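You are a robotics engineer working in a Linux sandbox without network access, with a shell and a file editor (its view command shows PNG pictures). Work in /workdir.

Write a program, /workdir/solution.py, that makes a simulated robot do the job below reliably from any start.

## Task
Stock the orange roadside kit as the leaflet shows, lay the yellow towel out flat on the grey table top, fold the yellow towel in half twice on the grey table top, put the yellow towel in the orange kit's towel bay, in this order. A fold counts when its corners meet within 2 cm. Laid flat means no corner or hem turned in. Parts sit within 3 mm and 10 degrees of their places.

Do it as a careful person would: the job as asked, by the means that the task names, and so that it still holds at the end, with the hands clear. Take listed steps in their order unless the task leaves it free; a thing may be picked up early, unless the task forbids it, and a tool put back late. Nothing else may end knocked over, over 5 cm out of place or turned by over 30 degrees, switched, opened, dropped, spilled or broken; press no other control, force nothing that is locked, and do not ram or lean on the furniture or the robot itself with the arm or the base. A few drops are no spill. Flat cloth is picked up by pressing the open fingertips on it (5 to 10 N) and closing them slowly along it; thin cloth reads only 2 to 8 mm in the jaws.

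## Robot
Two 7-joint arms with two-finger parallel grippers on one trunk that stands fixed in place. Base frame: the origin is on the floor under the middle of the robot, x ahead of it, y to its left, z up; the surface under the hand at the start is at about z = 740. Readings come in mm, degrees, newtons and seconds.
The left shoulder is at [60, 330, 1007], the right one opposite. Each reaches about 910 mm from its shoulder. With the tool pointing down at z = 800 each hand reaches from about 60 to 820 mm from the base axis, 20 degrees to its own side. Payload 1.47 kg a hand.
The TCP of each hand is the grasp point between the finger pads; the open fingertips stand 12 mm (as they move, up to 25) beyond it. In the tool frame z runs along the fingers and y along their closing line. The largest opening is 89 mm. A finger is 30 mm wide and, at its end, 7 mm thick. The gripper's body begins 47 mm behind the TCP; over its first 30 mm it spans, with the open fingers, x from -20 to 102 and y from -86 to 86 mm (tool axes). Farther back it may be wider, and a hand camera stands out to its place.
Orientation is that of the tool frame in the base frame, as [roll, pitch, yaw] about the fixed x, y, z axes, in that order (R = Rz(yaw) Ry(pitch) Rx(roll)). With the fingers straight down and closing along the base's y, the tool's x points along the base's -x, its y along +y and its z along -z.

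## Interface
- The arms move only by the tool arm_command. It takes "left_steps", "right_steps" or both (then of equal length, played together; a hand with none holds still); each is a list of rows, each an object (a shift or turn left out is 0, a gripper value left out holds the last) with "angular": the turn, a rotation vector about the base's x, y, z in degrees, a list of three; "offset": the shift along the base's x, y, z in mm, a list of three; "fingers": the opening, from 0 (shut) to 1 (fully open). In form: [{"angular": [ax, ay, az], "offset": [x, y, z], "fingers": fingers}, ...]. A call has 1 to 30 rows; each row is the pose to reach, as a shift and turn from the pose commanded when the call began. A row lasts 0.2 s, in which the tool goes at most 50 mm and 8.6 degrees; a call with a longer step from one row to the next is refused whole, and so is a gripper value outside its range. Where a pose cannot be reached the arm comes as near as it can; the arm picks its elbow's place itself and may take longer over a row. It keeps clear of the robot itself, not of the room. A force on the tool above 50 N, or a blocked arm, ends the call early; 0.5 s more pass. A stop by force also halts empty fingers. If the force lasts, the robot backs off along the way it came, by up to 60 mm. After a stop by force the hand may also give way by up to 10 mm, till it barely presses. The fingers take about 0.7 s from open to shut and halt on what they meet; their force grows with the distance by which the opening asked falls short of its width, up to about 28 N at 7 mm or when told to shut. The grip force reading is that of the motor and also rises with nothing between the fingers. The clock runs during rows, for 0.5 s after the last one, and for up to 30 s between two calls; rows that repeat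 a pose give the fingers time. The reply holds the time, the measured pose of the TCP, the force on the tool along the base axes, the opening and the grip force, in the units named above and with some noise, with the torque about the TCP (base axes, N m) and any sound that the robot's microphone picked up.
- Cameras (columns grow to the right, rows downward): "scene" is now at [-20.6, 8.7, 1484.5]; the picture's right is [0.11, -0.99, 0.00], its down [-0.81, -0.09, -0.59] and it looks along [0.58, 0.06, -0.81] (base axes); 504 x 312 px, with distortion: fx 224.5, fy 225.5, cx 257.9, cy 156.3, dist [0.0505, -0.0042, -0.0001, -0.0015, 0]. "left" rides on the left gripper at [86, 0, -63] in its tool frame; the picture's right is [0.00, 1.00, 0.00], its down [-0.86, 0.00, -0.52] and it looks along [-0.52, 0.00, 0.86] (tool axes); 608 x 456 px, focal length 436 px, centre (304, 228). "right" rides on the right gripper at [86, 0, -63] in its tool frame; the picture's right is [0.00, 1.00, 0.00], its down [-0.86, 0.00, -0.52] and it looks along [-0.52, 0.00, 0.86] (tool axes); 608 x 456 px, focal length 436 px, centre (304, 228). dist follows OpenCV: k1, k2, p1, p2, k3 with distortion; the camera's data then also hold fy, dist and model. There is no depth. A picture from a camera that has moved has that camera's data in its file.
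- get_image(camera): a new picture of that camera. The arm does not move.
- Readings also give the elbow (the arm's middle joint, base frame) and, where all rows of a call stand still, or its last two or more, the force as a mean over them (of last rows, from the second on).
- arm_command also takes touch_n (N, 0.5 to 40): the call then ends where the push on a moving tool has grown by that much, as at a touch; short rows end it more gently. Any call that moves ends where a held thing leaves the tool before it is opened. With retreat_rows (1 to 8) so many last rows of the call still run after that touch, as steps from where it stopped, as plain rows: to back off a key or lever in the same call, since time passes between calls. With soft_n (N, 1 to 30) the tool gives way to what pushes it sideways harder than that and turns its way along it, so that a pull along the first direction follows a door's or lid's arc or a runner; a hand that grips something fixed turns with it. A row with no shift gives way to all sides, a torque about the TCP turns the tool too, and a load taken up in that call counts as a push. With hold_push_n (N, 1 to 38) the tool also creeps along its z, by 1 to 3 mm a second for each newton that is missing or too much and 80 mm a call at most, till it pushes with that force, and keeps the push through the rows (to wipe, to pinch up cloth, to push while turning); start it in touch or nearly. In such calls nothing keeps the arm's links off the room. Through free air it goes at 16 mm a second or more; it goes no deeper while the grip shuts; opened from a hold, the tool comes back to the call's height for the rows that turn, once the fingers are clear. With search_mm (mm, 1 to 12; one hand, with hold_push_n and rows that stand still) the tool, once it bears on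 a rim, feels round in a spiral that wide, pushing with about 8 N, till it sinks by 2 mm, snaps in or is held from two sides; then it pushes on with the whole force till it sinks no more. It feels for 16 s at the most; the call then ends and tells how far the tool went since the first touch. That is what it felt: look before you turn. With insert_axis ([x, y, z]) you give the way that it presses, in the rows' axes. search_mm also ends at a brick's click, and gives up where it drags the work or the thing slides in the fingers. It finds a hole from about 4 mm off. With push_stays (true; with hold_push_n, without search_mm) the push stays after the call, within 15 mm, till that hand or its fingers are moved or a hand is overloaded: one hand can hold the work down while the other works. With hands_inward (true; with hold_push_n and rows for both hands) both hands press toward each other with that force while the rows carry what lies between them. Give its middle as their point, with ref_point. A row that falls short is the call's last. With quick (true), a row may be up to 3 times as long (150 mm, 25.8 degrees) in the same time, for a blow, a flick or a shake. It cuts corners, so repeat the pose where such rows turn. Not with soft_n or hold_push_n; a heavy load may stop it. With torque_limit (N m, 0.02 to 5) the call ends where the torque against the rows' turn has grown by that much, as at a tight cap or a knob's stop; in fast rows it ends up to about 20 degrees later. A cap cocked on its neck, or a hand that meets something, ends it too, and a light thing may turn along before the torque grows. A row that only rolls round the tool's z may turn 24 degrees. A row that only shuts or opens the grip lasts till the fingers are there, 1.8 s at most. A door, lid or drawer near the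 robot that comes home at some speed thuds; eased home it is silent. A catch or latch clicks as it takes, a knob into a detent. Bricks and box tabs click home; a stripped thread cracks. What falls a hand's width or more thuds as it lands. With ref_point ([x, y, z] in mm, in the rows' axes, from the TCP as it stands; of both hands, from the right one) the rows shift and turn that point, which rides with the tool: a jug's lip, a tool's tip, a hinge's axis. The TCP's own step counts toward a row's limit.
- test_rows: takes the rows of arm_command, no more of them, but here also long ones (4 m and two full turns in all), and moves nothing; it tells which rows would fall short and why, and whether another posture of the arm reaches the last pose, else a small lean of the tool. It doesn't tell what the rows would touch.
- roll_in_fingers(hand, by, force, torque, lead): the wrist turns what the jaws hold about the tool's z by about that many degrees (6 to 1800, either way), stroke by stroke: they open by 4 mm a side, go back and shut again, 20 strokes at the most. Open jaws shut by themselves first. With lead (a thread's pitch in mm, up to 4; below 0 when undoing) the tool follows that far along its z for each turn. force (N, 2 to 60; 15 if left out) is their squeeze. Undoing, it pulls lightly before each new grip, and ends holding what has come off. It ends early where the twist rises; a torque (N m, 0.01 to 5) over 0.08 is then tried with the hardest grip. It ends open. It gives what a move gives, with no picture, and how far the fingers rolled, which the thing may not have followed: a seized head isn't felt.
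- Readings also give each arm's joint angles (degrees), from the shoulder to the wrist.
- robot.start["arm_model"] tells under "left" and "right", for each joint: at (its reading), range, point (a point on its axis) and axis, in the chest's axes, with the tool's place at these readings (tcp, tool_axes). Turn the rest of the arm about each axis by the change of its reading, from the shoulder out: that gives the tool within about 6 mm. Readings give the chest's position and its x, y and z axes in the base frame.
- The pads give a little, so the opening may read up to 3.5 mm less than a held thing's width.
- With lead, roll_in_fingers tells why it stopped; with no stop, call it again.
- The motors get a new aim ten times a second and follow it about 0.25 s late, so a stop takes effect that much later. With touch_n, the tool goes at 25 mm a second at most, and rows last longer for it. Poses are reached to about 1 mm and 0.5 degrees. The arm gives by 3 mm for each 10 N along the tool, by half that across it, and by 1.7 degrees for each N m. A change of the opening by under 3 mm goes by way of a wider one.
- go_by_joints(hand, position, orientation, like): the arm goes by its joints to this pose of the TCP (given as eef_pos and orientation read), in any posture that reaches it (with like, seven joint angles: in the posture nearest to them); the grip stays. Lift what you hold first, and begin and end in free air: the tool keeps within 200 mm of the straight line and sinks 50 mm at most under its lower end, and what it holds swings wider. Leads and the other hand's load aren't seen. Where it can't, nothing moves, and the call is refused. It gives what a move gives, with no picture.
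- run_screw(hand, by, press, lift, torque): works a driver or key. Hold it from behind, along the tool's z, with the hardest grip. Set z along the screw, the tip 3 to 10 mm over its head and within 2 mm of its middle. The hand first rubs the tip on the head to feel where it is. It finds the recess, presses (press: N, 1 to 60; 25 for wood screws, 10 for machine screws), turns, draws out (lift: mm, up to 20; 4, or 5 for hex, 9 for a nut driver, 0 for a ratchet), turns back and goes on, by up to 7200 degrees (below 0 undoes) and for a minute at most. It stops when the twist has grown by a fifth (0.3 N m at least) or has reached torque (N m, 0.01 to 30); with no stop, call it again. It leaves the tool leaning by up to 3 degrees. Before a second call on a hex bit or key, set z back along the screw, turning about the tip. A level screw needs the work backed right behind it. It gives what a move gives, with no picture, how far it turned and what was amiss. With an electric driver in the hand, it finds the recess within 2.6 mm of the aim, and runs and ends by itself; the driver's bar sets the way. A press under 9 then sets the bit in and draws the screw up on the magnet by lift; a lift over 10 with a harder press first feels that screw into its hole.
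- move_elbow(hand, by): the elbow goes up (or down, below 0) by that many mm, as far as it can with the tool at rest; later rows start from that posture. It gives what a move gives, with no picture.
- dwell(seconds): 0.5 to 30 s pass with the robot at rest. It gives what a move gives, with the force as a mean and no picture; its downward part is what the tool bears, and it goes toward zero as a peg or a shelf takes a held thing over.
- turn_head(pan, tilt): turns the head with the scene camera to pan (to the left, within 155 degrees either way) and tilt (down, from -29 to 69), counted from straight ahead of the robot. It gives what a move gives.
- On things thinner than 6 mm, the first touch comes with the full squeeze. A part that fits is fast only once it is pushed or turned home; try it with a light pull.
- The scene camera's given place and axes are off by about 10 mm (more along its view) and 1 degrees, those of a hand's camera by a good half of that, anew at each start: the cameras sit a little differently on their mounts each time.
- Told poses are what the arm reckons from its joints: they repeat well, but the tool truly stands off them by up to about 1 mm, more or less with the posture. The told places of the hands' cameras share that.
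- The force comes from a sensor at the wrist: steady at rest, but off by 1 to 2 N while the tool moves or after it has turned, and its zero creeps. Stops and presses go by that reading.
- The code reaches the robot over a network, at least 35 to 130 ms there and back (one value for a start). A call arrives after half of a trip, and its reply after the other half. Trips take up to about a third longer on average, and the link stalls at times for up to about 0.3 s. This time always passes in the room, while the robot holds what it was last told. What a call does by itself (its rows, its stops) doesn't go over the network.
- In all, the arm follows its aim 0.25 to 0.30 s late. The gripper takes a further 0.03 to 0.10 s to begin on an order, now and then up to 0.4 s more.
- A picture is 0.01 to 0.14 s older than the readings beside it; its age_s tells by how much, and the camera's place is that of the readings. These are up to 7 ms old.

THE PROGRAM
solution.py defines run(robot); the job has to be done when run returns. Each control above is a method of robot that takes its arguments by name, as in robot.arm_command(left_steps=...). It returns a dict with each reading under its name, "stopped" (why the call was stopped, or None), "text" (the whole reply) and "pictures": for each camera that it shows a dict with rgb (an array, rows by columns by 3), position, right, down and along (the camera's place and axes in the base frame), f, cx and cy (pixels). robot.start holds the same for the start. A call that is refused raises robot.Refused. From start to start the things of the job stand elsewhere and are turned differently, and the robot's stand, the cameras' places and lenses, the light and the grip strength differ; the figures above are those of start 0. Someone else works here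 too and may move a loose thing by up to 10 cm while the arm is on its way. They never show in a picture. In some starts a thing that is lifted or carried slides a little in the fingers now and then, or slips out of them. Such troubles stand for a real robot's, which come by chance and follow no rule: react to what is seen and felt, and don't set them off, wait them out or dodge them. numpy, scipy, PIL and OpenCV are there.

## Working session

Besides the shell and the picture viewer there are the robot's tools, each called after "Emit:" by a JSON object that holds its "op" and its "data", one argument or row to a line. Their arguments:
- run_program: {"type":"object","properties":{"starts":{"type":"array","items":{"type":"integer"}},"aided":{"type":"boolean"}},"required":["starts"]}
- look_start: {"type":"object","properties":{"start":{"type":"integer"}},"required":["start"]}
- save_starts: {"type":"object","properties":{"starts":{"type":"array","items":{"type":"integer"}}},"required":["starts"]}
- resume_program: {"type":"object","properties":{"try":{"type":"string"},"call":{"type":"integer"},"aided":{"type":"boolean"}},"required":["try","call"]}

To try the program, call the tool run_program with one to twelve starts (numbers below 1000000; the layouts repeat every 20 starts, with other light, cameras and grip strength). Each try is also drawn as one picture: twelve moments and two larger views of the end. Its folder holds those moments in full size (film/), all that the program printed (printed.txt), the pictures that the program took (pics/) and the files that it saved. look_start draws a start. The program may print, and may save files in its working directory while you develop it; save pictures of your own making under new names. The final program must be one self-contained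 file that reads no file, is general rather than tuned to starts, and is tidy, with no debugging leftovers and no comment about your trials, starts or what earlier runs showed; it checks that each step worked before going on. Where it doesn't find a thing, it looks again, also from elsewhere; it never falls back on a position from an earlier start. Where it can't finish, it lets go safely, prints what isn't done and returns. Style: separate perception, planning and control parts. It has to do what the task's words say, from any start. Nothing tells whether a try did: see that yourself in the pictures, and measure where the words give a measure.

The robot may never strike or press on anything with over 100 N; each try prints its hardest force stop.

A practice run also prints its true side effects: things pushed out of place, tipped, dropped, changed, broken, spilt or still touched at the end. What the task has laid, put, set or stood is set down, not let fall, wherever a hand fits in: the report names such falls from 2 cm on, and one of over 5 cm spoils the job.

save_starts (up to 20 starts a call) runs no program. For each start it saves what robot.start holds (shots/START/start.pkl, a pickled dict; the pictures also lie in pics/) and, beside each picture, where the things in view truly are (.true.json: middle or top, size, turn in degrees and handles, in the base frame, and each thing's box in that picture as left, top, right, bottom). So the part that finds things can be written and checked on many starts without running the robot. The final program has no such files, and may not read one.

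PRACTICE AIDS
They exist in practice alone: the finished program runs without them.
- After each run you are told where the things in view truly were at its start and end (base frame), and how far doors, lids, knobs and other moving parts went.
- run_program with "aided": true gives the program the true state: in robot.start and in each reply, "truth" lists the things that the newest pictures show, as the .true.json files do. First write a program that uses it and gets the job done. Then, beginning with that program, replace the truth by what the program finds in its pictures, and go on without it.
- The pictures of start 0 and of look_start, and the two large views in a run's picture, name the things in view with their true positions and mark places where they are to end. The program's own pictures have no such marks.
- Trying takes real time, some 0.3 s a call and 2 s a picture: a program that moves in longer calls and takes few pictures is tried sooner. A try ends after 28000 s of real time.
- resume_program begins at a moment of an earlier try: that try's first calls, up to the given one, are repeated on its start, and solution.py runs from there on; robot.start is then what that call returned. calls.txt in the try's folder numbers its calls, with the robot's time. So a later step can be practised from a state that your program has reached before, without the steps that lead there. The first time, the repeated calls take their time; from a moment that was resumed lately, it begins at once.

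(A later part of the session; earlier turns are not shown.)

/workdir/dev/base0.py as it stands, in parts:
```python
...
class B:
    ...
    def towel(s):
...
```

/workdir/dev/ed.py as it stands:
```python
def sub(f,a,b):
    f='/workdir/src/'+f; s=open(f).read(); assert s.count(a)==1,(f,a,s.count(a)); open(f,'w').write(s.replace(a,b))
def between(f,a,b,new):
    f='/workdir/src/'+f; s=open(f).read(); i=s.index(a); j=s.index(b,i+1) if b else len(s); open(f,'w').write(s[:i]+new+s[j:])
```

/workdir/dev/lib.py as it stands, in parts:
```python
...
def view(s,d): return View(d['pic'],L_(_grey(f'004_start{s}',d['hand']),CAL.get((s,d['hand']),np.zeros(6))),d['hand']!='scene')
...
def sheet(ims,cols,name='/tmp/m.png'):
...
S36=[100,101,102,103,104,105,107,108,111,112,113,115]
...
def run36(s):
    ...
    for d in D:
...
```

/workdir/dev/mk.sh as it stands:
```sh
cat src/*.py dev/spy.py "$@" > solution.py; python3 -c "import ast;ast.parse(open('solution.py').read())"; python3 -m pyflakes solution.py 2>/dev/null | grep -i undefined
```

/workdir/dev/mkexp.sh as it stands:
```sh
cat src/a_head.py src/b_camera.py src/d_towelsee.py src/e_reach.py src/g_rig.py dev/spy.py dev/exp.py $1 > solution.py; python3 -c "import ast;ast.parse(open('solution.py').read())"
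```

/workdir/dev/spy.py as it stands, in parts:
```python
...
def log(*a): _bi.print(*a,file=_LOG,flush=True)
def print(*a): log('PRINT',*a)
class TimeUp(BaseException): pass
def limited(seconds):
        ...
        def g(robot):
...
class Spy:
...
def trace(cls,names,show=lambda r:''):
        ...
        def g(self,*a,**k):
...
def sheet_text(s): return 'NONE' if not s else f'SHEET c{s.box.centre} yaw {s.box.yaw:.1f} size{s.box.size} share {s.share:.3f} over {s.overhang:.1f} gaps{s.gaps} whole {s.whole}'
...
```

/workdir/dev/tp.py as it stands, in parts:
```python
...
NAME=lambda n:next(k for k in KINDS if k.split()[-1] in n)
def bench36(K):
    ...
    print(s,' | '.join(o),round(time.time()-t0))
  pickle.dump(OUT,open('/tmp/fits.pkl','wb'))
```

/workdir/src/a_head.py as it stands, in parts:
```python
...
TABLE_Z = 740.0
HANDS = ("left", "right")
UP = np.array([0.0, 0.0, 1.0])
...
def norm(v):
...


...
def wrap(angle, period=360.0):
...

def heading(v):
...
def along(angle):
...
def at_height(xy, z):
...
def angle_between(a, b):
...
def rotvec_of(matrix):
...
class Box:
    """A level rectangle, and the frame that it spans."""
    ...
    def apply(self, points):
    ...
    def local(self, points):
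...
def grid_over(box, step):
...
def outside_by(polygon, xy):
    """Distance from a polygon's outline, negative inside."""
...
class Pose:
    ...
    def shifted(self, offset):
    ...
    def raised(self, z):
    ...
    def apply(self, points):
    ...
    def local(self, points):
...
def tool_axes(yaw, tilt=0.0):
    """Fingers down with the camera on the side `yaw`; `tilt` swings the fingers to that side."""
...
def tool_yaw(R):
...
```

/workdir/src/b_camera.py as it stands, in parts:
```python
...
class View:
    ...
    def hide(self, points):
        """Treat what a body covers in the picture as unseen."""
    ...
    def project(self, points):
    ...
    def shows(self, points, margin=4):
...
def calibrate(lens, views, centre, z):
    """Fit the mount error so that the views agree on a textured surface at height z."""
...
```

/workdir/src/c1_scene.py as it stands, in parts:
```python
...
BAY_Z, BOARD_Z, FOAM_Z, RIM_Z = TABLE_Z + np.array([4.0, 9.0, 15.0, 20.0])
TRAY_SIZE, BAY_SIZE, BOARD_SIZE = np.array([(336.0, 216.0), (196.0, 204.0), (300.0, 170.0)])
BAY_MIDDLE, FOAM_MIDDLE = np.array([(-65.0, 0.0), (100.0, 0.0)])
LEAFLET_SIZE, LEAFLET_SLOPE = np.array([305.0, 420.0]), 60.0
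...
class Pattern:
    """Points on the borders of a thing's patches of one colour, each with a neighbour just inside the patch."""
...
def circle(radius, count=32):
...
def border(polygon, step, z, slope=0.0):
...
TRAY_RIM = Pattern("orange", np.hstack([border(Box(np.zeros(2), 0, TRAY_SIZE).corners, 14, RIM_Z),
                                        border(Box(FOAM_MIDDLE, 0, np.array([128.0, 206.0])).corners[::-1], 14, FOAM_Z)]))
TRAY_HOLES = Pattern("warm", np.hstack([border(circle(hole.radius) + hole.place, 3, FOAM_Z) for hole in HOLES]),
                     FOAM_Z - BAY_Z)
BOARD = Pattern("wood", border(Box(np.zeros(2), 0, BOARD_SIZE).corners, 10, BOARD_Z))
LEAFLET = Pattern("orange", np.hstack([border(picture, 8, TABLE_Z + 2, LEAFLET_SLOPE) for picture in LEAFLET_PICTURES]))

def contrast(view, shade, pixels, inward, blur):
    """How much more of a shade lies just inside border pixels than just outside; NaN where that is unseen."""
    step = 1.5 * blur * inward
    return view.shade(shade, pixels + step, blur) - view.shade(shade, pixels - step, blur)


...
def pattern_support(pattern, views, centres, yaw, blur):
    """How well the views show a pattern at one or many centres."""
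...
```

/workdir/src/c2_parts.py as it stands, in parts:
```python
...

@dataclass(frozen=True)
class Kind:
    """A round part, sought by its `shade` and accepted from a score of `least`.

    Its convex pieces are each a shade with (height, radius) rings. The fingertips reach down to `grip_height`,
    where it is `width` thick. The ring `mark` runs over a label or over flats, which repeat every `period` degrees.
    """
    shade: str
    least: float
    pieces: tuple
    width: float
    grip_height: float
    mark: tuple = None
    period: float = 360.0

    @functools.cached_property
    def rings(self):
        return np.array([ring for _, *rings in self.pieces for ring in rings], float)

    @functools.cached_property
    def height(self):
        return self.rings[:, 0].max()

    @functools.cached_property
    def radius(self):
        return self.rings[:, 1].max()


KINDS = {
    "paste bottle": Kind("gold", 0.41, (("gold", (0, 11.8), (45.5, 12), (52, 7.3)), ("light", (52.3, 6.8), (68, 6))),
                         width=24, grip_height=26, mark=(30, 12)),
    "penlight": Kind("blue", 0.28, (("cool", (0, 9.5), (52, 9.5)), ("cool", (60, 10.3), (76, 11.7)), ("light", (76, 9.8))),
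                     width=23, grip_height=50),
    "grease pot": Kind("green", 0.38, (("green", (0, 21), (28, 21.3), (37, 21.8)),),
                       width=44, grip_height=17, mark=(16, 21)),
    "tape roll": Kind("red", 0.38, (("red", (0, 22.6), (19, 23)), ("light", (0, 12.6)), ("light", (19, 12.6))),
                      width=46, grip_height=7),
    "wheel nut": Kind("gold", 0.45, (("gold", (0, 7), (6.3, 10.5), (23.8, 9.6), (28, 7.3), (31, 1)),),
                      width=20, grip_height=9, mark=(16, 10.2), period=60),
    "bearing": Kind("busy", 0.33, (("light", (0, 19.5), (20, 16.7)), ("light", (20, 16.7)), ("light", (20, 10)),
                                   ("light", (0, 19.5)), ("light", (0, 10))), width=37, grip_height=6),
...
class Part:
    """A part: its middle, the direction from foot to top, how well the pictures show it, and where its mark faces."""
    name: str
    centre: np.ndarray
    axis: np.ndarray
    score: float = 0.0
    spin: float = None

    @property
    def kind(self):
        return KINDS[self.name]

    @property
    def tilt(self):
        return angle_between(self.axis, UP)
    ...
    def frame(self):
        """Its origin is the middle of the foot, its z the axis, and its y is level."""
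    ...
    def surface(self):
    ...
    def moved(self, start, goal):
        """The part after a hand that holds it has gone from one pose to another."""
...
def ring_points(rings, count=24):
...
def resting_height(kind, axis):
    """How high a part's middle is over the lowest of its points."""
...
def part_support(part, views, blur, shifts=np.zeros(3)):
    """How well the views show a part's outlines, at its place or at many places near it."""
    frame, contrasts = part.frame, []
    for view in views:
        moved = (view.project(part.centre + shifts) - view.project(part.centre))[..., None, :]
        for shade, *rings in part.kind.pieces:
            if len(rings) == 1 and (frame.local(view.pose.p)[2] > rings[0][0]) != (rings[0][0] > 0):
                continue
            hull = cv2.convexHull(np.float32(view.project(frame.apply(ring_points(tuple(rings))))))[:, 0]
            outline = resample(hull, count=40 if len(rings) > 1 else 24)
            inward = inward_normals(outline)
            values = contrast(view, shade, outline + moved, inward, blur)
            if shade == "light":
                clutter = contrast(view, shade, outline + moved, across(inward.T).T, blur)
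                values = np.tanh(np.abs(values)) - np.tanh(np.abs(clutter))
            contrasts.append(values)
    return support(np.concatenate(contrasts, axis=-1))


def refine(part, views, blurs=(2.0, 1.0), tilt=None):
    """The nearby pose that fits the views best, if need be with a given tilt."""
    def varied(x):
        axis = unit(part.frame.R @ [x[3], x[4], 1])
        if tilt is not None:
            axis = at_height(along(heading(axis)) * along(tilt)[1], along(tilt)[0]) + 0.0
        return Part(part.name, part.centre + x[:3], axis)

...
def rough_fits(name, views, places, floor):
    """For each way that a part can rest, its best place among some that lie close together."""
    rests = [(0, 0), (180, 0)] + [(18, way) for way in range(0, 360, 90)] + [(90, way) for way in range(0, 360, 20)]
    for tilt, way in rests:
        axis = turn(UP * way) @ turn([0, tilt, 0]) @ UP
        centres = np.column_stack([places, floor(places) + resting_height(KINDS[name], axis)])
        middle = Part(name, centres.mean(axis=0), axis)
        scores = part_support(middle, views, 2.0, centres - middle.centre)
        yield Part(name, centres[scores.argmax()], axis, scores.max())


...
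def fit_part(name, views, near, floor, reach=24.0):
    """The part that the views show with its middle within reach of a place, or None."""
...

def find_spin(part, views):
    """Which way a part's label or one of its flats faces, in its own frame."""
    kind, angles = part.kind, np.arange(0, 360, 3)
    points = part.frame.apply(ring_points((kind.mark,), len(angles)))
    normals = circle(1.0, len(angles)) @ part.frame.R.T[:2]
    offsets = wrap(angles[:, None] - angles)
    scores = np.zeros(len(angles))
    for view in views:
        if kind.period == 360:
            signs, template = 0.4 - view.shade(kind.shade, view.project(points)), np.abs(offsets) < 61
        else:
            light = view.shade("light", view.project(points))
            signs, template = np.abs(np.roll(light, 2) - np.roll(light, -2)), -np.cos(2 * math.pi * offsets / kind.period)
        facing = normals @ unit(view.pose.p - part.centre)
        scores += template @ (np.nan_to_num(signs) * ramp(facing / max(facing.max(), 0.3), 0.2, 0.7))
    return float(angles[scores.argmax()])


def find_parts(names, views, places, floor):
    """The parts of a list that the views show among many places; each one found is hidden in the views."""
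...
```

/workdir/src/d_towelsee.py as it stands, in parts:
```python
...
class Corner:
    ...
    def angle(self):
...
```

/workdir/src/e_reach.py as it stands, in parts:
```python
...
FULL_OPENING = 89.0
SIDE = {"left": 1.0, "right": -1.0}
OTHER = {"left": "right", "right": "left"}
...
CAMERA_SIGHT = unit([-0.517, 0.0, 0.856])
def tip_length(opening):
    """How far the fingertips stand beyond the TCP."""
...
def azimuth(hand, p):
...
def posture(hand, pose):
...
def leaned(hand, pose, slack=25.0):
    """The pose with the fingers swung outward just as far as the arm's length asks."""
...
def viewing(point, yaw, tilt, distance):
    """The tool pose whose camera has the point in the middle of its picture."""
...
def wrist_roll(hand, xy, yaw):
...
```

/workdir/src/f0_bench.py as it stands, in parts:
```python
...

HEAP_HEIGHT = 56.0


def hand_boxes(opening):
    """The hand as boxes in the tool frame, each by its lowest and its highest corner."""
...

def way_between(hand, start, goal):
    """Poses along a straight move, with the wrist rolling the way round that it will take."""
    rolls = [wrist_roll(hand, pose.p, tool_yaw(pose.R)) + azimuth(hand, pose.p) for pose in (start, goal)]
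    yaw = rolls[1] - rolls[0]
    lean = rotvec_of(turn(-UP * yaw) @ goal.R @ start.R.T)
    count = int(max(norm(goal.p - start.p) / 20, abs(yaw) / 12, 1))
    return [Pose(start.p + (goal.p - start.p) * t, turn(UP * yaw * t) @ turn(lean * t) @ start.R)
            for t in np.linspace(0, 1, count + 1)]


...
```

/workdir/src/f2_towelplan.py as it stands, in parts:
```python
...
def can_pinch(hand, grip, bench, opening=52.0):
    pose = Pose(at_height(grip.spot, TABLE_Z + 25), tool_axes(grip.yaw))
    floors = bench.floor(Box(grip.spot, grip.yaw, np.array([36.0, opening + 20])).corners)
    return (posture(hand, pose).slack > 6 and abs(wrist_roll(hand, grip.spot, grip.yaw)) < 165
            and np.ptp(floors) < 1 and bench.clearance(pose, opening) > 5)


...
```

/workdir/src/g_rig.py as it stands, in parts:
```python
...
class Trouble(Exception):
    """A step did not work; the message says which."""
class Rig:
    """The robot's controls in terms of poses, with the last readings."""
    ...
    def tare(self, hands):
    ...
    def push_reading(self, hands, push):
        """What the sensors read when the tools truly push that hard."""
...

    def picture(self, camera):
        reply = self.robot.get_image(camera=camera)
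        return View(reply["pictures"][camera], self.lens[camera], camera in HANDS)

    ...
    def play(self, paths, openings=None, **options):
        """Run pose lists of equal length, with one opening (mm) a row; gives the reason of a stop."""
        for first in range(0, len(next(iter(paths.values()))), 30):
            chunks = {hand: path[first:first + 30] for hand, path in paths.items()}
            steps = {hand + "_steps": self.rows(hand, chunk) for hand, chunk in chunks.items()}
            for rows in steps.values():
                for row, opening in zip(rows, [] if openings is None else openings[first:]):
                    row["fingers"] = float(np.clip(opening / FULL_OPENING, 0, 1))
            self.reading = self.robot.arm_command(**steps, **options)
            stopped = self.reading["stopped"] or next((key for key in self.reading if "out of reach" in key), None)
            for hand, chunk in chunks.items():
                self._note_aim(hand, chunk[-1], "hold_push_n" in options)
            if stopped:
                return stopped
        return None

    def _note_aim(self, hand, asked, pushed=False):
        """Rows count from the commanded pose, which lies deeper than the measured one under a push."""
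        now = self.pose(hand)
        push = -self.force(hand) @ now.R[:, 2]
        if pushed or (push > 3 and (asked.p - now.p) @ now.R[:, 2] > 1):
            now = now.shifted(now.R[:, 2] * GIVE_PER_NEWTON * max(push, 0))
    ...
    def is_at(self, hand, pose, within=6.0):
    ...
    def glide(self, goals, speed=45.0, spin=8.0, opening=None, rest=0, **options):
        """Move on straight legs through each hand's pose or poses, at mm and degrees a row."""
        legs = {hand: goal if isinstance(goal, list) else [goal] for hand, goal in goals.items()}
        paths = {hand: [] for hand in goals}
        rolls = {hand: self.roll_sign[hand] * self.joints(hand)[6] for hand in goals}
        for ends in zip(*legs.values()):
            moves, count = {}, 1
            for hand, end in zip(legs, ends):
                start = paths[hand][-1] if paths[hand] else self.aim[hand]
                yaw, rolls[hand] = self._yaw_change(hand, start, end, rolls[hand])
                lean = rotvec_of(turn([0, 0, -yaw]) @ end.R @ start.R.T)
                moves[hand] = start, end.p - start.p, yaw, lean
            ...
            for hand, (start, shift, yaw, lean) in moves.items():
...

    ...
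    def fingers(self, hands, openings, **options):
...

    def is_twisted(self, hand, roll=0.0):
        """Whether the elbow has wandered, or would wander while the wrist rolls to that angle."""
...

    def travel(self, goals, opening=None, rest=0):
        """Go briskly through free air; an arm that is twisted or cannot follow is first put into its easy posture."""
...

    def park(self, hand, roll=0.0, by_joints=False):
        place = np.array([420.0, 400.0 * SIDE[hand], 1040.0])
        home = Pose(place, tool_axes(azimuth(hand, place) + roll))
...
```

```bash
cd /workdir
cat > /tmp/e1.py <<'E'
exec(open('/workdir/dev/ed.py').read())
f='c2_parts.py'
sub(f,'''    """A part: its middle, the direction from foot to top, how well the pictures show it, and where its mark faces."""''',
'''    """A part: its middle, the way from foot to top, its depth in a hole, how well it shows, and where its mark faces."""''')
sub(f,'''    score: float = 0.0
''','''    sunk: float = 0.0
    score: float = 0.0
''')
sub(f,'''            hull = cv2.convexHull(np.float32(view.project(frame.apply(ring_points(tuple(rings))))))[:, 0]
''','''            points = ring_points(tuple((max(height, part.sunk), radius) for height, radius in rings))
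            hull = cv2.convexHull(np.float32(view.project(frame.apply(points))))[:, 0]
''')
sub(f,'''        return Part(part.name, part.centre + x[:3], axis)''','''        return replace(part, centre=part.centre + x[:3], axis=axis)''')
sub(f,'axis, scores.max())','axis, score=scores.max())')
sub(f,'''def find_spin''','''def seated_part(hole, tray):
    return Part(hole.name, at_height(tray.apply(hole.place), BAY_Z + KINDS[hole.name].height / 2), UP, HOLE_DEPTH)


def is_there(part, views, within=3.0):
    """Whether the views show a part just where it is supposed to be."""
    fit = refine(part, views, tilt=part.tilt)
    return fit.score > 0.7 * part.kind.least and norm(fit.centre - part.centre) < within


def find_spin''')
f='c1_scene.py'
sub(f,'''TRAY_SIZE, BAY_SIZE''','''HOLE_DEPTH = FOAM_Z - BAY_Z
TRAY_SIZE, BAY_SIZE''')
between(f,'TRAY_HOLES =','BOARD =','')
sub(f,'''def contrast(''','''def pattern_of(holes):
    return Pattern("warm", np.hstack([border(circle(hole.radius) + hole.place, 3, FOAM_Z) for hole in holes]), HOLE_DEPTH)


def contrast(''')
between(f,'@dataclass(frozen=True)\nclass Hole','@dataclass(frozen=True)\nclass Pattern','''@dataclass(frozen=True)
class Hole:
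    """A pocket in the tray's foam: its step in the leaflet, its part, and its place in the tray's frame."""
    step: int
    name: str
    place: tuple
    radius: float


HOLES = (Hole(2, "bearing", (128, -66), 20.5), Hole(2, "tape roll", (128, 0), 24), Hole(2, "grease pot", (128, 66), 22),
         Hole(3, "wheel nut", (66, 40), 12), Hole(3, "wheel nut", (66, -1), 12), Hole(3, "wheel nut", (66, -42), 12),
         Hole(3, "paste bottle", (66, 82), 13), Hole(3, "penlight", (66, -83), 11))


''')
f='g_rig.py'
between(f,'''        for first in range(0, len(next''','''            steps = {hand''','''        first, count = 0, len(next(iter(paths.values())))
        while first < count:
            size = min(self._rows_in_call(hand, path[first:first + 30]) for hand, path in paths.items())
            chunks = {hand: path[first:first + size] for hand, path in paths.items()}
''')
sub(f,'''                return stopped
        return None
''','''                return stopped
            first += size
        return None

    def _rows_in_call(self, hand, path):
        """A call's turn is kept under half a turn, where rotation vectors flip."""
        return next((k for k, pose in enumerate(path) if k and norm(rotvec_of(pose.R @ self.aim[hand].R.T)) > 160), len(path))
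''')
sub(f,'[420.0, 400.0 * SIDE[hand], 1040.0]','[380.0, 520.0 * SIDE[hand], 1040.0]')
f='f0_bench.py'
between(f,'def way_between','def way_between','') if False else None
sub(f,'''def way_between''','''def corners_of(boxes):
    return np.vstack([boxes[:, ends, [0, 1, 2]] for ends in itertools.product((0, 1), repeat=3)])


def within_reach(hand, pose, roll=152.0):
    arm = posture(hand, pose)
    return (arm.slack > 10 and arm.span > 118 and 15 < arm.bend < 150 and abs(arm.roll) < roll
            and pose.apply(corners_of(hand_boxes(FULL_OPENING)))[:, 0].min() > TRUNK_FRONT
            and SIDE[hand] * pose.p[1] > -270)


def way_between''')
sub(f,'HEAP_HEIGHT = 56.0\n','HEAP_HEIGHT = 56.0\nTRUNK_FRONT = 128.0\n')
between(f,'@dataclass\nclass Bench',None,'''@dataclass
class Bench:
    """What stands where on the table."""
    tray: Box
    board: Box
    leaflet: Box
    towel: Sheet = None
    parts: list = field(default_factory=list)

    @property
    def bay(self):
        return Box(self.tray.apply(BAY_MIDDLE), self.tray.yaw, BAY_SIZE)

    @property
    def middle(self):
        """The middle of the free table between the tray and the board, with room for the hands before the leaflet."""
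        front = self.leaflet.apply([(0, -170), (0, 170)])[:, 0].min()
        return np.array([np.clip(front - 205, *self.tray.centre[0] + np.array([-50, -20])),
                         (self.tray.corners[:, 1].min() + self.board.corners[:, 1].max()) / 2])

    def floor(self, points):
        height = np.full(np.shape(points)[:-1], TABLE_Z)
        inner = replace(self.tray, size=TRAY_SIZE - 14)
        for box, z in ((self.board, BOARD_Z), (self.tray, RIM_Z), (inner, FOAM_Z), (self.bay, BAY_Z)):
            height = np.where((np.abs(box.local(points)) < box.size / 2 + 1).all(axis=-1), z, height)
        return height

    def open_places(self):
        """Everywhere that a loose part can lie in plain view."""
        places = grid_over(Box(self.middle + [90, -20], 0, np.array([640.0, 1160.0])), 5)
        ahead, aside = self.leaflet.local(places).T
        places = places[(ahead < -8) | (np.abs(aside) > LEAFLET_SIZE[1] / 2 + 8)]
        return places[[outside_by(self.towel.outline, place) > 6 for place in places]] if self.towel else places

    @functools.cached_property
    def leaflet_points(self):
        face = grid_over(Box(np.array([LEAFLET_SIZE[0] / 2, 0]), 0, LEAFLET_SIZE), 22)
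        run, rise = np.outer(along(LEAFLET_SLOPE), face[:, 0])
        points = np.column_stack([self.leaflet.apply(np.column_stack([run, face[:, 1]])), TABLE_Z + rise])
        edges = points[np.abs(face[:, 1]) > LEAFLET_SIZE[1] / 2 - 1]
        return np.vstack([points, *(edges - np.outer(edges[:, 2] - TABLE_Z, UP) * share for share in np.arange(1, 9) / 8)])

    @functools.cached_property
    def towel_points(self):
        places = np.vstack([grid_over(self.towel.box, 16), self.towel.outline[::6]]) if self.towel else []
        insets = [-outside_by(self.towel.outline, place) for place in places]
        return np.reshape([at_height(place, TABLE_Z + min(10 + 2 * inset, HEAP_HEIGHT))
                           for place, inset in zip(places, insets) if inset > -1], (-1, 3))

    def obstacles(self, but=None):
        """Points on everything that stands up from the floor."""
        return np.vstack([self.leaflet_points, self.towel_points, *(part.surface() for part in self.parts if part is not but)])

    def headroom(self, pose, boxes):
        """How high boxes that ride with the tool are above the floor."""
        corners = pose.apply(corners_of(boxes))
        return float((corners[:, 2] - self.floor(corners)).min())


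def clearance(pose, boxes, obstacles):
    """How far boxes that ride with the tool are from the nearest obstacle."""
    points = pose.local(obstacles)
    points = points[((points > boxes[:, 0].min(axis=0) - 30) & (points < boxes[:, 1].max(axis=0) + 30)).all(axis=1), None]
    gaps = np.maximum(np.maximum(boxes[:, 0] - points, points - boxes[:, 1]), 0)
    return math.sqrt((gaps ** 2).sum(axis=2).min(initial=900))


def route(bench, hand, start, goal, boxes, obstacles):
    """Poses from above one pose to above another, as low as the things on the way allow."""
    poses = way_between(hand, start, goal)
    heights = np.array([next((z for z in pose.p[2] + np.arange(0, 320, 8) if bench.headroom(pose.raised(z), boxes) > 14
                              and clearance(pose.raised(z), boxes, obstacles) > 14), pose.p[2] + 320) for pose in poses])
    steps = np.abs(np.subtract.outer(*[np.arange(len(poses))] * 2))
    heights = (heights - 14 * np.maximum(steps - 1, 0)).max(axis=1)
    return [leaned(hand, pose.raised(z), 5) for pose, z in zip(poses, heights)]


''')
sub('f2_towelplan.py','bench.clearance(pose, opening) > 5','clearance(pose, hand_boxes(opening), bench.leaflet_points) > 5')
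E
python3 /tmp/e1.py
cat > src/f1_partplan.py <<'E'
# =============================================================================
# Planning: the parts
# =============================================================================

GRIP_DEPTH = 8.0
GRIP_PLAY = 20.0
HOVER_Z = TABLE_Z + 125


@dataclass(frozen=True)
class Hold:
    """A way to take a part: the tool's yaw and tilt in the part's frame, and its pose in the room."""
    yaw: float
    tilt: float
    pose: Pose


@dataclass(frozen=True)
class Move:
    """A hand takes a part at one pose and leaves it at another: in its hole, or where it can be taken better."""
    hand: str
    part: Part
    pick: Pose
    place: Pose
    final: bool

    @property
    def opening(self):
        return self.part.kind.width + GRIP_PLAY

    @property
    def boxes(self):
        held = self.pick.local(self.part.surface())
        return np.vstack([hand_boxes(self.part.kind.width), [[held.min(axis=0), held.max(axis=0)]]])


def looking_poses(hand, part, bench):
    """Three poses from which the hand's camera sees a part from close by, and from sides as different as can be."""
    point, boxes, obstacles = at_height(part.centre, TABLE_Z + 25), hand_boxes(FULL_OPENING), bench.obstacles()
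    outward = azimuth(hand, point)
    choices = [(viewing(point, outward + roll, tilt, distance), abs(tilt) / 4 + abs(roll) / 40 + distance / 8)
               for roll in range(-135, 136, 15) for tilt in (-15, 0, 15, 30, 45, 60) for distance in (190, 250, 320)]
    poses = []
    for roll in (-105, 0, 105):
        wanted = tool_axes(outward + roll) @ CAMERA_SIGHT
        for pose, _ in sorted(choices, key=lambda choice: angle_between(choice[0].R @ CAMERA_SIGHT, wanted) + choice[1]):
            if (all(angle_between(pose.R @ CAMERA_SIGHT, other.R @ CAMERA_SIGHT) > 18 for other in poses)
                    and within_reach(hand, pose, 140) and clearance(pose, boxes, obstacles) > 16):
                poses.append(pose)
                break
    return sorted(poses, key=lambda pose: wrist_roll(hand, pose.p, tool_yaw(pose.R)))


def holds(hand, part, bench, tilts):
    """The ways to take a part with the fingers closing about level, the easiest first."""
    kind, boxes, choices = part.kind, hand_boxes(part.kind.width), []
    on_flats = part.spin is not None and kind.period < 360 and part.tilt < 1
    anchor = part.frame.apply(UP * (kind.grip_height + GRIP_DEPTH))
    for step, tilt in itertools.product(range(0, 360, 15), tilts):
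        yaw = step + (part.spin + 90 if on_flats else 0)
        axes = part.frame.R @ tool_axes(yaw, tilt)
        lean, cant = angle_between(axes[:, 2], -UP), abs(90 - angle_between(axes[:, 1], UP))
        if lean < 51 and cant < (26 if part.tilt < 45 else 10):
            pose = Pose(anchor + axes[:, 2] * (GRIP_DEPTH - tip_length(kind.width)), axes)
            too_deep = max(2 - bench.headroom(pose, boxes), 0) / -axes[2, 2]
            cost = (abs(tilt) + lean ** 2 / 40 + cant / 2 + 2 * too_deep + on_flats * 2 * abs(wrap(step, 60))
                    + abs(wrist_roll(hand, anchor, tool_yaw(axes))) / 12)
            if too_deep < 7.5:
                choices.append((cost, Hold(yaw, tilt, pose.shifted(-axes[:, 2] * too_deep))))
    return [hold for _, hold in sorted(choices, key=lambda choice: choice[0])]


def setting_pose(part, hold, axes, spot, floor):
    """The pose with given axes in which the held part just bears on the floor at a spot."""
    held = part.moved(hold.pose, Pose(np.zeros(3), axes))
    return Pose(at_height(spot, floor + resting_height(part.kind, held.axis)) - held.centre, axes)


def free_spots(part, bench):
    """Level, roomy spots between the tray and the board that both hands reach, the best first."""
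    hull = cv2.convexHull(np.float32([*bench.tray.corners, *bench.board.corners]))
    others = np.vstack([bench.obstacles(but=part)[:, :2], grid_over(bench.tray, 20)])
    choices, spots = [], []
    for spot in grid_over(Box(bench.middle - [0, 120], 0, np.array([360.0, 600.0])), 20):
        room = np.linalg.norm(others - spot, axis=1).min()
        slack = min(posture(hand, Pose(at_height(spot, HOVER_Z), tool_axes(0))).slack for hand in HANDS)
        if (outside_by(hull, spot) < -36 and room > 50 and slack > 25 and abs(spot[1]) < 250
                and np.ptp(bench.floor(spot + circle(35))) < 1):
            choices.append((min(room, 100) + min(slack, 60) / 2 + spot[1] / 25 - norm(spot - part.centre[:2]) / 25, spot))
    for _, spot in sorted(choices, key=lambda choice: -choice[0]):
        if all(norm(spot - other) > 50 for other in spots):
            spots.append(spot)
    return spots[:10]


class MovePlanner:
    """Finds the next move that brings a part nearer to its hole."""

    def __init__(self, part, hole, bench):
        self.part, self.hole, self.bench = part, hole, bench
        self.obstacles = bench.obstacles(but=part)
        self.boxes = hand_boxes(part.kind.width + GRIP_PLAY)

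    @functools.cached_property
    def spots(self):
        return free_spots(self.part, self.bench)

    def is_open(self, hand, pose, roll, room, headroom):
        """Whether the hand can come straight down to a pose."""
        return (all(within_reach(hand, pose.shifted(UP * lift), roll) for lift in (0, 80))
                and self.bench.headroom(pose, self.boxes) > headroom
                and all(clearance(pose.shifted(UP * lift), self.boxes, self.obstacles) > room for lift in (0, 35, 80)))

    def into_hole(self, _, hold):
        part, tray = self.part, self.bench.tray
        spot = tray.apply(self.hole.place)
        yaws = (np.arange(0, 360, 15) if part.spin is None
                else hold.yaw - part.spin + tray.yaw + 180 + np.arange(0, 360, part.kind.period))
        for yaw in sorted(yaws, key=lambda yaw: abs(wrist_roll("left", spot, yaw))):
            pose = setting_pose(part, hold, tool_axes(yaw), spot, BAY_Z)
            too_deep = max(FOAM_Z + tip_length(part.kind.width) - pose.p[2], 0)
            if too_deep < HOLE_DEPTH - 5:
                yield pose.shifted(UP * too_deep)

    def stood_up(self, hand, hold):
        """Upright at a free spot, or leaning no more than it will right itself from."""
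        kind = self.part.kind
        most = min(0.55 * heading([kind.height / 2, kind.rings[0, 1]]), abs(hold.tilt))
        for lean, spot in itertools.product(np.arange(0, most + 1, 5), self.spots):
            for roll in sorted(range(-150, 151, 15), key=lambda roll: abs(roll - posture(hand, hold.pose).roll / 2)):
                axes = tool_axes(azimuth(hand, spot) + roll, hold.tilt - lean * np.sign(hold.tilt))
                yield setting_pose(self.part, hold, axes, spot, self.bench.floor(spot))

    def laid_down(self, hand, hold):
        """On its side at a free spot, with its top away from the robot."""
        for spot, way in itertools.product(self.spots, (0, 45, -45, 75, -75)):
            axes = tool_axes(azimuth(hand, spot) + way + 180 * (hold.tilt < 0), hold.tilt - 90 * np.sign(hold.tilt))
            yield setting_pose(self.part, hold, axes, spot, self.bench.floor(spot))

    def best_move(self):
        aims = [("left", self.into_hole, (0,))] * (self.part.tilt < 1)
        aims += [(hand, self.stood_up, range(-70, 81, 10)) for hand in ("right", "left")]
        aims += [(hand, self.laid_down, [*range(-160, -50, 10), *range(60, 161, 10)]) for hand in ("right", "left")]
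        for hand, places, tilts in aims:
            choices = holds(hand, self.part, self.bench, tilts)
            final = places == self.into_hole
            for (roll, room), hold in itertools.product(((120, 10), (152, 10), (152, 4)), choices):
                if self.is_open(hand, hold.pose, roll, room, 1):
                    for place in places(hand, hold):
                        if self.is_open(hand, place, roll, room, -1 if final else 1 + abs(hold.tilt) * (abs(hold.tilt) < 81) / 20):
                            return Move(hand, self.part, hold.pose, place, final)
        return None


E
cat > dev/tpl.py <<'E'
import sys; A=sys.argv[1:]; sys.argv=sys.argv[:1]
exec(open('/workdir/dev/tp.py').read())
OUT=pickle.load(open('/tmp/fits.pkl','rb'))
for s in map(int,A) if A else S36:
    V,K=run36(s); B=bench36(K); t0=time.time()
    vs=V['survey','right']+V['leaf','left']
    B.towel=max(filter(None,map(find_towel,vs)),key=lambda s:(s.whole,s.share))
    for t in K.values():
        if not any(n in t['name'] for n in('pot','tape','bearing','bottle','nut','penlight')): continue
        f=OUT.get((s,('part',t['name'],tuple(t['centre'])))); n=NAME(t['name'])
        if outside_by(B.towel.outline,t['centre'])>0: B.parts.append(Part(n,np.array(t['centre'])+[0,0,.5],f[2] if f else UP,spin=(t['yaw']-90) if KINDS[n].mark else None))
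    o=[]
    for h in HOLES:
        ps=sorted((p for p in B.parts if p.name==h.name and not p.sunk),key=lambda p:p.tilt)
        if not ps: continue
        p=ps[0]; o.append('| '+h.name.split()[-1][:3])
        for _ in range(4):
            m=MovePlanner(p,h,B).best_move()
            if not m: o.append(f'NONE{p.centre}'); break
            L=looking_poses(m.hand,p,B); R=route(B,m.hand,m.pick,m.place,m.boxes,B.obstacles(but=p))
            ln=lambda q:round(angle_between(q.R[:,2],-UP))
            o.append(m.hand[0].upper()+(f'{ln(m.pick)}>{ln(m.place)}' if ln(m.pick) or ln(m.place) else '')+f"h{max(q.p[2] for q in R)-m.pick.p[2]:.0f}"+('' if len(L)==3 else f'v{len(L)}')+('' if all(within_reach(m.hand,q,170) for q in R) else '!'))
            B.parts.remove(p); q=p.moved(m.pick,m.place)
            p=seated_part(h,B.tray) if m.final else replace(q,axis=UP if q.tilt<45 else q.axis,spin=37. if p.kind.mark else None); B.parts.append(p)
            if m.final: break
    print(s,*o,round(time.time()-t0),flush=True)
E
python3 dev/tpl.py
```

```text
100 | bea Rh48 Lh40 | rol Lh64 | pot Rh43 Lh44 | nut R10>10h104 Lh37 | nut Rh16 Lh37 | nut Lh37 | bot Rh21 Lh52 | pen Lh74 3
101 | bea Rh88 Lh77 | rol Rh104 Lh76 | pot Rh22 Lh74 | nut Rh88 Lh74 | nut Rh24 Lh74 | bot Lh74 | pen Rh21 Lh75 3
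102 | bea Rh20 Lh77 | rol Rh47 Lh76 | pot Rh22 Lh74 | nut Rh96 Lh74 | nut Lh63 | nut Rh16 Lh63 | bot Lh73 | pen Rh30 Lh69 3
103 | bea R15>0h16 Lh77 | rol Rh24 Lh76 | pot Lh80 | nut Lh74 | nut Rh24 Lh75 | nut R31>45h98 Lh36 | bot Lh73 | pen Lh68 3
104 | bea Rh96 Lh40 | rol Rh48 Lh39 | pot Rh64 Lh44 | nut Lh74 | nut Lh63 | nut Lh63 | bot Rh67 Lh52 | pen Lh68 2
105 | bea Lh77 | rol R19>0h16 Lh46 | pot Lh62 | nut Rh40 Lh37 | nut Lh87 | nut R30>55h40 Lh29 | bot Lh51 | pen Lh74 3
107 | bea Lh76 | rol R15>0h16 Lh77 | pot Rh192 Lh74 | nut Lh63 | nut Rh24 Lh75 | nut Lh76 | bot Rh16 Lh63 | pen Lh75 2
108 | bea Lh39 | rol Lh64 | pot Rh22 Lh44 | nut Rh24 Lh37 | nut Lh88 | nut R30>55h45 Lh63 | bot Rh30 Lh62 | pen R10>10h120 Lh36 5
111 | bea Rh40 Lh40 | rol Rh68 Lh46 | pot Rh72 Lh44 | nut Rh72 Lh37 | nut Lh64 | nut Lh64 | bot R30>50h112 Lh50 | pen Lh73 3
112 | bea Lh77 | rol R22>0h31 Lh76 | pot Rh48 Lh74 | nut Rh16 Lh75 | nut Rh24 Lh75 | nut Rh24 R30>55h32 Lh75 | bot Rh24 Lh74 | pen Rh20 Lh74 5
113 | bea Rh96 Lh40 | rol Rh72 Lh42 | pot Rh72 Lh44 | nut Lh75 | nut Lh75 | nut Rh22 Lh75 | bot R10>70h96! Lh50 | pen Rh16 Lh74 3
115 | bea Rh72 Lh40 | rol Rh95 Lh40 | pot R10>10h104 Lh44 | nut Rh42 Lh37 | nut Rh32 Lh37 | nut R10>10h24 Rh16 R30>55h32! Lh36 | bot Rh24 Lh52 | pen Lh63 6
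```

```bash
cd /workdir && cat > src/h_stock.py <<'E'
# =============================================================================
# Control: looking round
# =============================================================================

class Surveyor:
    """Finds out what stands where; each survey looks from slightly different places."""

    def __init__(self, rig):
        self.rig = rig
        self.calibrated = set()
        self.shifts = itertools.cycle(np.array([(0, 0), (-20, 30), (15, -30), (-30, -15)]))

    def overview(self):
        """The rough places of the tray on the left, the board on the right and the leaflet behind them."""
        for hand in HANDS:
            self.rig.park(hand, by_joints=not self.calibrated)
        sought = {"tray": (TRAY_RIM, Box(np.array([500.0, 350.0]), 0, TRAY_SIZE)),
                  "board": (BOARD, Box(np.array([480.0, -260.0]), 0, BOARD_SIZE)),
                  "leaflet": (LEAFLET, Box(np.array([720.0, 50.0]), 0))}
        found = dict.fromkeys(sought)
        for pan, tilt in ((0, 50), (20, 58), (-20, 42)):
            self.rig.turn_head(pan, tilt)
            view = self.rig.picture("scene")
            for name, (pattern, region) in sought.items():
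                found[name] = found[name] or find_pattern(pattern, [view], region, 330, 36)
            if all(found.values()):
                return Bench(**found)
        raise Trouble("not in sight: the " + " and the ".join(name for name in found if not found[name]))

    def views(self, targets, stands):
        """Both hands' pictures of their targets, from stands given as (offset, yaw, tilt, distance)."""
        views = {hand: [] for hand in HANDS}
        for offset, yaw, tilt, distance in stands:
            self.rig.travel({hand: viewing(at_height(target + offset, BOARD_Z), yaw * SIDE[hand], tilt, distance)
                             for hand, target in zip(HANDS, targets)}, FULL_OPENING, rest=2)
            for hand in HANDS:
                views[hand].append(self.rig.picture(hand))
        return views

    def survey(self):
        """The bench with all parts that are in view, and the holes that are still empty."""
        rough, shift = self.overview(), next(self.shifts)
        targets = rough.tray.apply(FOAM_MIDDLE), rough.board.centre
        close = self.views(targets, (((-50, 0), 0, 20, 365), (shift / 2, -60, 0, 265), (0, 0, 0, 245), (0, 70, 20, 285)))
        for hand, target, z in zip(HANDS, targets, (FOAM_Z, BOARD_Z)):
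            if hand not in self.calibrated and not calibrate(self.rig.lens[hand], close[hand], target, z):
                raise Trouble(f"the {hand} camera could not be calibrated")
            self.calibrated.add(hand)
        wide = self.views((rough.middle + shift + [0, 170], rough.middle + shift - [0, 290]),
                          [((-30, y), 0, 31, 470) for y in (150, 0, -150)] + [((190, y), 0, 45, 480) for y in (-150, 0, 150)])
        wide = wide["left"] + wide["right"]
        bench = Bench(find_pattern(TRAY_RIM, close["left"], rough.tray, 50, 8),
                      find_pattern(BOARD, wide[6:9], rough.board, 50, 8),
                      find_pattern(LEAFLET, wide[3:5], rough.leaflet, 60, 8) or rough.leaflet,
                      max(filter(None, map(find_towel, wide[:3] + wide[6:9])), default=None,
                          key=lambda sheet: (sheet.whole, -sheet.share if sheet.whole else sheet.share)))
        if not bench.tray or not bench.board:
            raise Trouble("the tray or the board is no longer where it was seen")
        empty = [hole for hole in HOLES if not is_there(seated_part(hole, bench.tray), close["left"], 5.0)]
        if empty:
            bench.tray = find_pattern(pattern_of(empty), close["left"], bench.tray, 6, 0) or bench.tray
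        bench.parts = [seated_part(hole, bench.tray) for hole in HOLES if hole not in empty]
        views = wide + close["left"] + close["right"]
        for view, points in itertools.product(views, [bench.leaflet_points] + [part.surface() for part in bench.parts]):
            view.hide(points)
        bench.parts += find_parts([hole.name for hole in empty], views, bench.open_places(), bench.floor)
        return bench, empty


# =============================================================================
# Control: the parts
# =============================================================================

class Stocker:
    """Brings loose parts into their holes; the right hand passes on what the left one cannot take well."""

    def __init__(self, rig, bench):
        self.rig, self.bench = rig, bench

    def look(self, hand, pose):
        rig, roll = self.rig, wrist_roll(hand, pose.p, tool_yaw(pose.R))
        for again in (False, True):
            if again or rig.is_twisted(hand):
                rig.park(hand, roll, by_joints=True)
            path = route(self.bench, hand, rig.aim[hand], pose, hand_boxes(FULL_OPENING), self.bench.obstacles())
            if not rig.glide({hand: path[1:-1:2] + path[-1:]}, speed=70, spin=13, opening=FULL_OPENING, rest=1):
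                return rig.picture(hand)
        raise Trouble(f"the {hand} hand cannot get where it has to look")

    def inspect(self, hand, part):
        """The part as the hand's camera sees it from close by; it is followed if it has been shifted."""
        rig, bench = self.rig, self.bench
        poses = looking_poses(hand, part, bench)
        views = [self.look(hand, pose) for pose in (poses if rig.roll(hand) < 0 else poses[::-1])]
        fit = fit_part(part.name, views, part.centre, bench.floor, 15)
        if not fit or fit.score < 0.8 * part.kind.least:
            raise Trouble(f"the {part.name} is no longer where it was seen")
        return self.note(part, replace(fit, spin=find_spin(fit, views) if fit.kind.mark else None))

    def note(self, before, after):
        self.bench.parts[self.bench.parts.index(before)] = after
        return after

    def is_holding(self, move):
        return abs(self.rig.width(move.hand) - move.part.kind.width) < 5

    def feel_down(self, hand, pose, beyond, force=3.0):
        """Sink slowly to a pose or at most `beyond` it, until something bears; gives the height left above it."""
        self.rig.tare([hand])
        self.rig.glide({hand: pose.shifted(-beyond * UP)}, speed=2.2, touch_n=force)
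        return self.rig.pose(hand).p[2] - pose.p[2]

    def pick(self, move):
        rig, hand, part = self.rig, move.hand, move.part
        view = self.look(hand, move.pick.raised(max(HOVER_Z, move.pick.p[2] + 45)))
        if view.shows(part.surface()).mean() > 0.7 and not is_there(part, [view], 5.0):
            raise Trouble(f"the {part.name} is no longer where it was seen")
        rig.fingers([hand], [move.opening])
        rig.move({hand: move.pick.shifted(UP * (part.kind.height - part.kind.grip_height + 12))}, speed=25)
        if rig.glide({hand: move.pick}, speed=5, touch_n=5.0) and not rig.is_at(hand, move.pick, 3):
            raise Trouble(f"the fingers met something beside the {part.name}")
        rig.fingers([hand], [part.kind.width + 6, 0])
        if not self.is_holding(move):
            raise Trouble(f"the {part.name} is not in the fingers")

    def carry(self, move, goal):
        rig, hand = self.rig, move.hand
        path = route(self.bench, hand, rig.aim[hand], goal, move.boxes, self.bench.obstacles(but=move.part))
        rig.glide({hand: path + [goal]}, speed=24, spin=8.3, rest=2)
        if not self.is_holding(move):
            raise Trouble(f"the {move.part.name} has slipped out of the fingers")
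        if not rig.is_at(hand, goal):
            raise Trouble(f"the {move.part.name} could not be carried to its place")

    def set_down(self, move, pose):
        self.carry(move, pose.shifted(UP * 10))
        self.feel_down(move.hand, pose, 12, 2.5)

    def insert(self, move):
        rig, hand, place = self.rig, move.hand, move.place
        depth = FOAM_Z - move.part.moved(move.pick, place).frame.p[2]
        self.carry(move, place.shifted(UP * (depth + 20)))
        tray = find_pattern(TRAY_RIM, [rig.picture(hand)], self.bench.tray, 4, 0, 0.05)
        CHECK.append(tray)
        rig.move({hand: place.shifted(UP * (depth + 6))}, speed=10, rest=2)
        if self.feel_down(hand, place, 3) > depth / 2:
            rig.play({hand: [rig.aim[hand]] * 3}, hold_push_n=rig.push_reading([hand], 6), search_mm=5)
            if rig.pose(hand).p[2] - place.p[2] > depth / 2:
                raise Trouble(f"the {move.part.name} does not go into its hole")

    def let_go(self, move):
        rig, hand, width = self.rig, move.hand, move.part.kind.width
        rig.fingers([hand], [width + 4, move.opening])
        clear = max(HOVER_Z, rig.aim[hand].p[2] + 45)
        rig.glide({hand: [rig.aim[hand].shifted(UP * 12), leaned(hand, rig.aim[hand].raised(clear), 5)]}, speed=20)

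    def make(self, move):
        """Carry out a move; a part that does not get to its place is put back where it was."""
        try:
            self.pick(move)
            if move.final:
                self.insert(move)
            else:
                self.set_down(move, move.place)
        except Trouble:
            if self.is_holding(move):
                try:
                    self.set_down(move, move.pick)
                except Trouble:
                    self.feel_down(move.hand, self.rig.aim[move.hand], 250 * self.is_holding(move))
            raise
        finally:
            self.let_go(move)

    def fill(self, hole, move):
        """Bring a part into a hole by as many moves as it takes; the first is planned from the survey."""
        part, seen_by = move.part, None
        for _ in range(12):
            if not move:
                break
            self.rig.park(OTHER[move.hand])
            if seen_by != move.hand and (move.final or not seen_by):
                part, seen_by = self.inspect(move.hand, part), move.hand
            else:
                self.make(move)
                if move.final:
                    part = self.note(part, seated_part(hole, self.bench.tray))
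                    if not is_there(part, [self.look("left", self.rig.aim["left"])]):
                        raise Trouble(f"the {part.name} does not sit in its hole")
                    return
                left = part.moved(move.pick, move.place)
                part, seen_by = self.note(part, replace(left, axis=UP) if left.tilt < 45 else left), None
            move = MovePlanner(part, hole, self.bench).best_move()
        raise Trouble(f"no way was found to bring the {part.name} into its hole")

    def stock(self, holes):
        """Fill holes in the order of the leaflet's steps, within a step the standing parts first."""
        holes = list(holes)
        while holes:
            pairs = [(hole, part) for hole in holes for part in self.bench.parts
                     if hole.step == holes[0].step and part.name == hole.name and not part.sunk]
            for hole, part in sorted(pairs, key=lambda pair: pair[1].tilt > 45):
                move = MovePlanner(part, hole, self.bench).best_move()
                if move:
                    self.fill(hole, move)
                    holes.remove(hole)
                    break
            else:
                raise Trouble(f"no {holes[0].name} is within reach")


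CHECK = []


E
cat > /tmp/e1.py <<'E'
exec(open('/workdir/dev/ed.py').read())
f='g_rig.py'
sub(f,'''    def picture(self''','''    def roll(self, hand):
        return self.roll_sign[hand] * self.joints(hand)[6]

    def turn_head(self, pan, tilt):
        self.reading = self.robot.turn_head(pan=pan, tilt=tilt)

    def picture(self''')
sub(f,'{hand: self.roll_sign[hand] * self.joints(hand)[6] for hand in goals}','{hand: self.roll(hand) for hand in goals}')
between(f,'    def is_twisted','    def travel','''    def is_twisted(self, hand, roll=None):
        """Whether the elbow has wandered, or would wander while the wrist rolls to a given angle."""
        joints = self.joints(hand)
        return abs(joints[2]) > 45 or abs(joints[4]) > 60 or (roll is not None and abs(self.roll(hand) - roll) > 135)

''')
E
python3 /tmp/e1.py
cat > dev/pt.py <<'E'
def ptext(p): return 'NONE' if not p else f"{p.name} {p.centre} t{p.tilt:.0f} h{heading(p.axis):.0f} s{p.score:.2f} spin{p.spin}"
def tpart(p):
    T=[t for t in Spy.me.truth or [] if p.name.split()[-1] in t['name']]
    t=min(T,key=lambda t:norm(p.centre-t['centre']),default=None)
    return '' if not t else f" TRUE e{p.centre-t['centre']} t{t['tilt']} y{t['yaw']}"
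trace(Surveyor,'survey',lambda r:f"tray {r[0].tray.centre} {r[0].tray.yaw:.1f} board {r[0].board.centre} {r[0].board.yaw:.1f} leaf {r[0].leaflet.centre} {r[0].leaflet.yaw:.1f} {sheet_text(r[0].towel)} EMPTY {len(r[1])}\n"+'\n'.join('   S '+ptext(p) for p in r[0].parts if not p.sunk))
trace(Stocker,'inspect',lambda p:ptext(p)+tpart(p))
trace(Stocker,'pick insert set_down')
trace(Stocker,'feel_down',lambda h:f'{h:.1f}')
_make=Stocker.make
def _m(self,m):
    ln=lambda q:f"{q.p} y{tool_yaw(q.R):.0f} l{angle_between(q.R[:,2],-UP):.0f} r{posture(m.hand,q).roll:.0f}"
    log('MOVE',m.hand,m.part.name,ln(m.pick),'->',ln(m.place),'FINAL'*m.final); return _make(self,m)
Stocker.make=_m
_is_there=is_there
def is_there(p,vs,within=3.0):
    f=refine(p,vs,tilt=p.tilt); r=_is_there(p,vs,within); log('THERE',r,p.name,len(vs),p.sunk,f'{f.score:.2f}',f.centre-p.centre,tpart(p) if len(vs)==1 else ''); return r
_fp=find_pattern
def find_pattern(pat,vs,g,*a):
    r=_fp(pat,vs,g,*a); log('PATTERN',pat.shade,len(vs),a,'NONE' if not r else f'{r.centre} d{r.centre-g.centre} {r.yaw:.1f} s{pattern_support(pat,vs,r.centre,r.yaw,1.0):.2f} s0{pattern_support(pat,vs,g.centre,g.yaw,2.0):.2f}'); return r
E
cat > /tmp/e.py <<'E'
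@limited(700)
def run(robot):
    S=Spy(robot); rig=Rig(S); sv=Surveyor(rig)
    for k in range(6):
        try:
            bench,empty=sv.survey()
            if not empty: print('STOCKED'); return
            Stocker(rig,bench).stock(empty)
        except Trouble as e: print(e)
E
sh dev/mk.sh dev/pt.py /tmp/e.py
```

```text
(no output)
```

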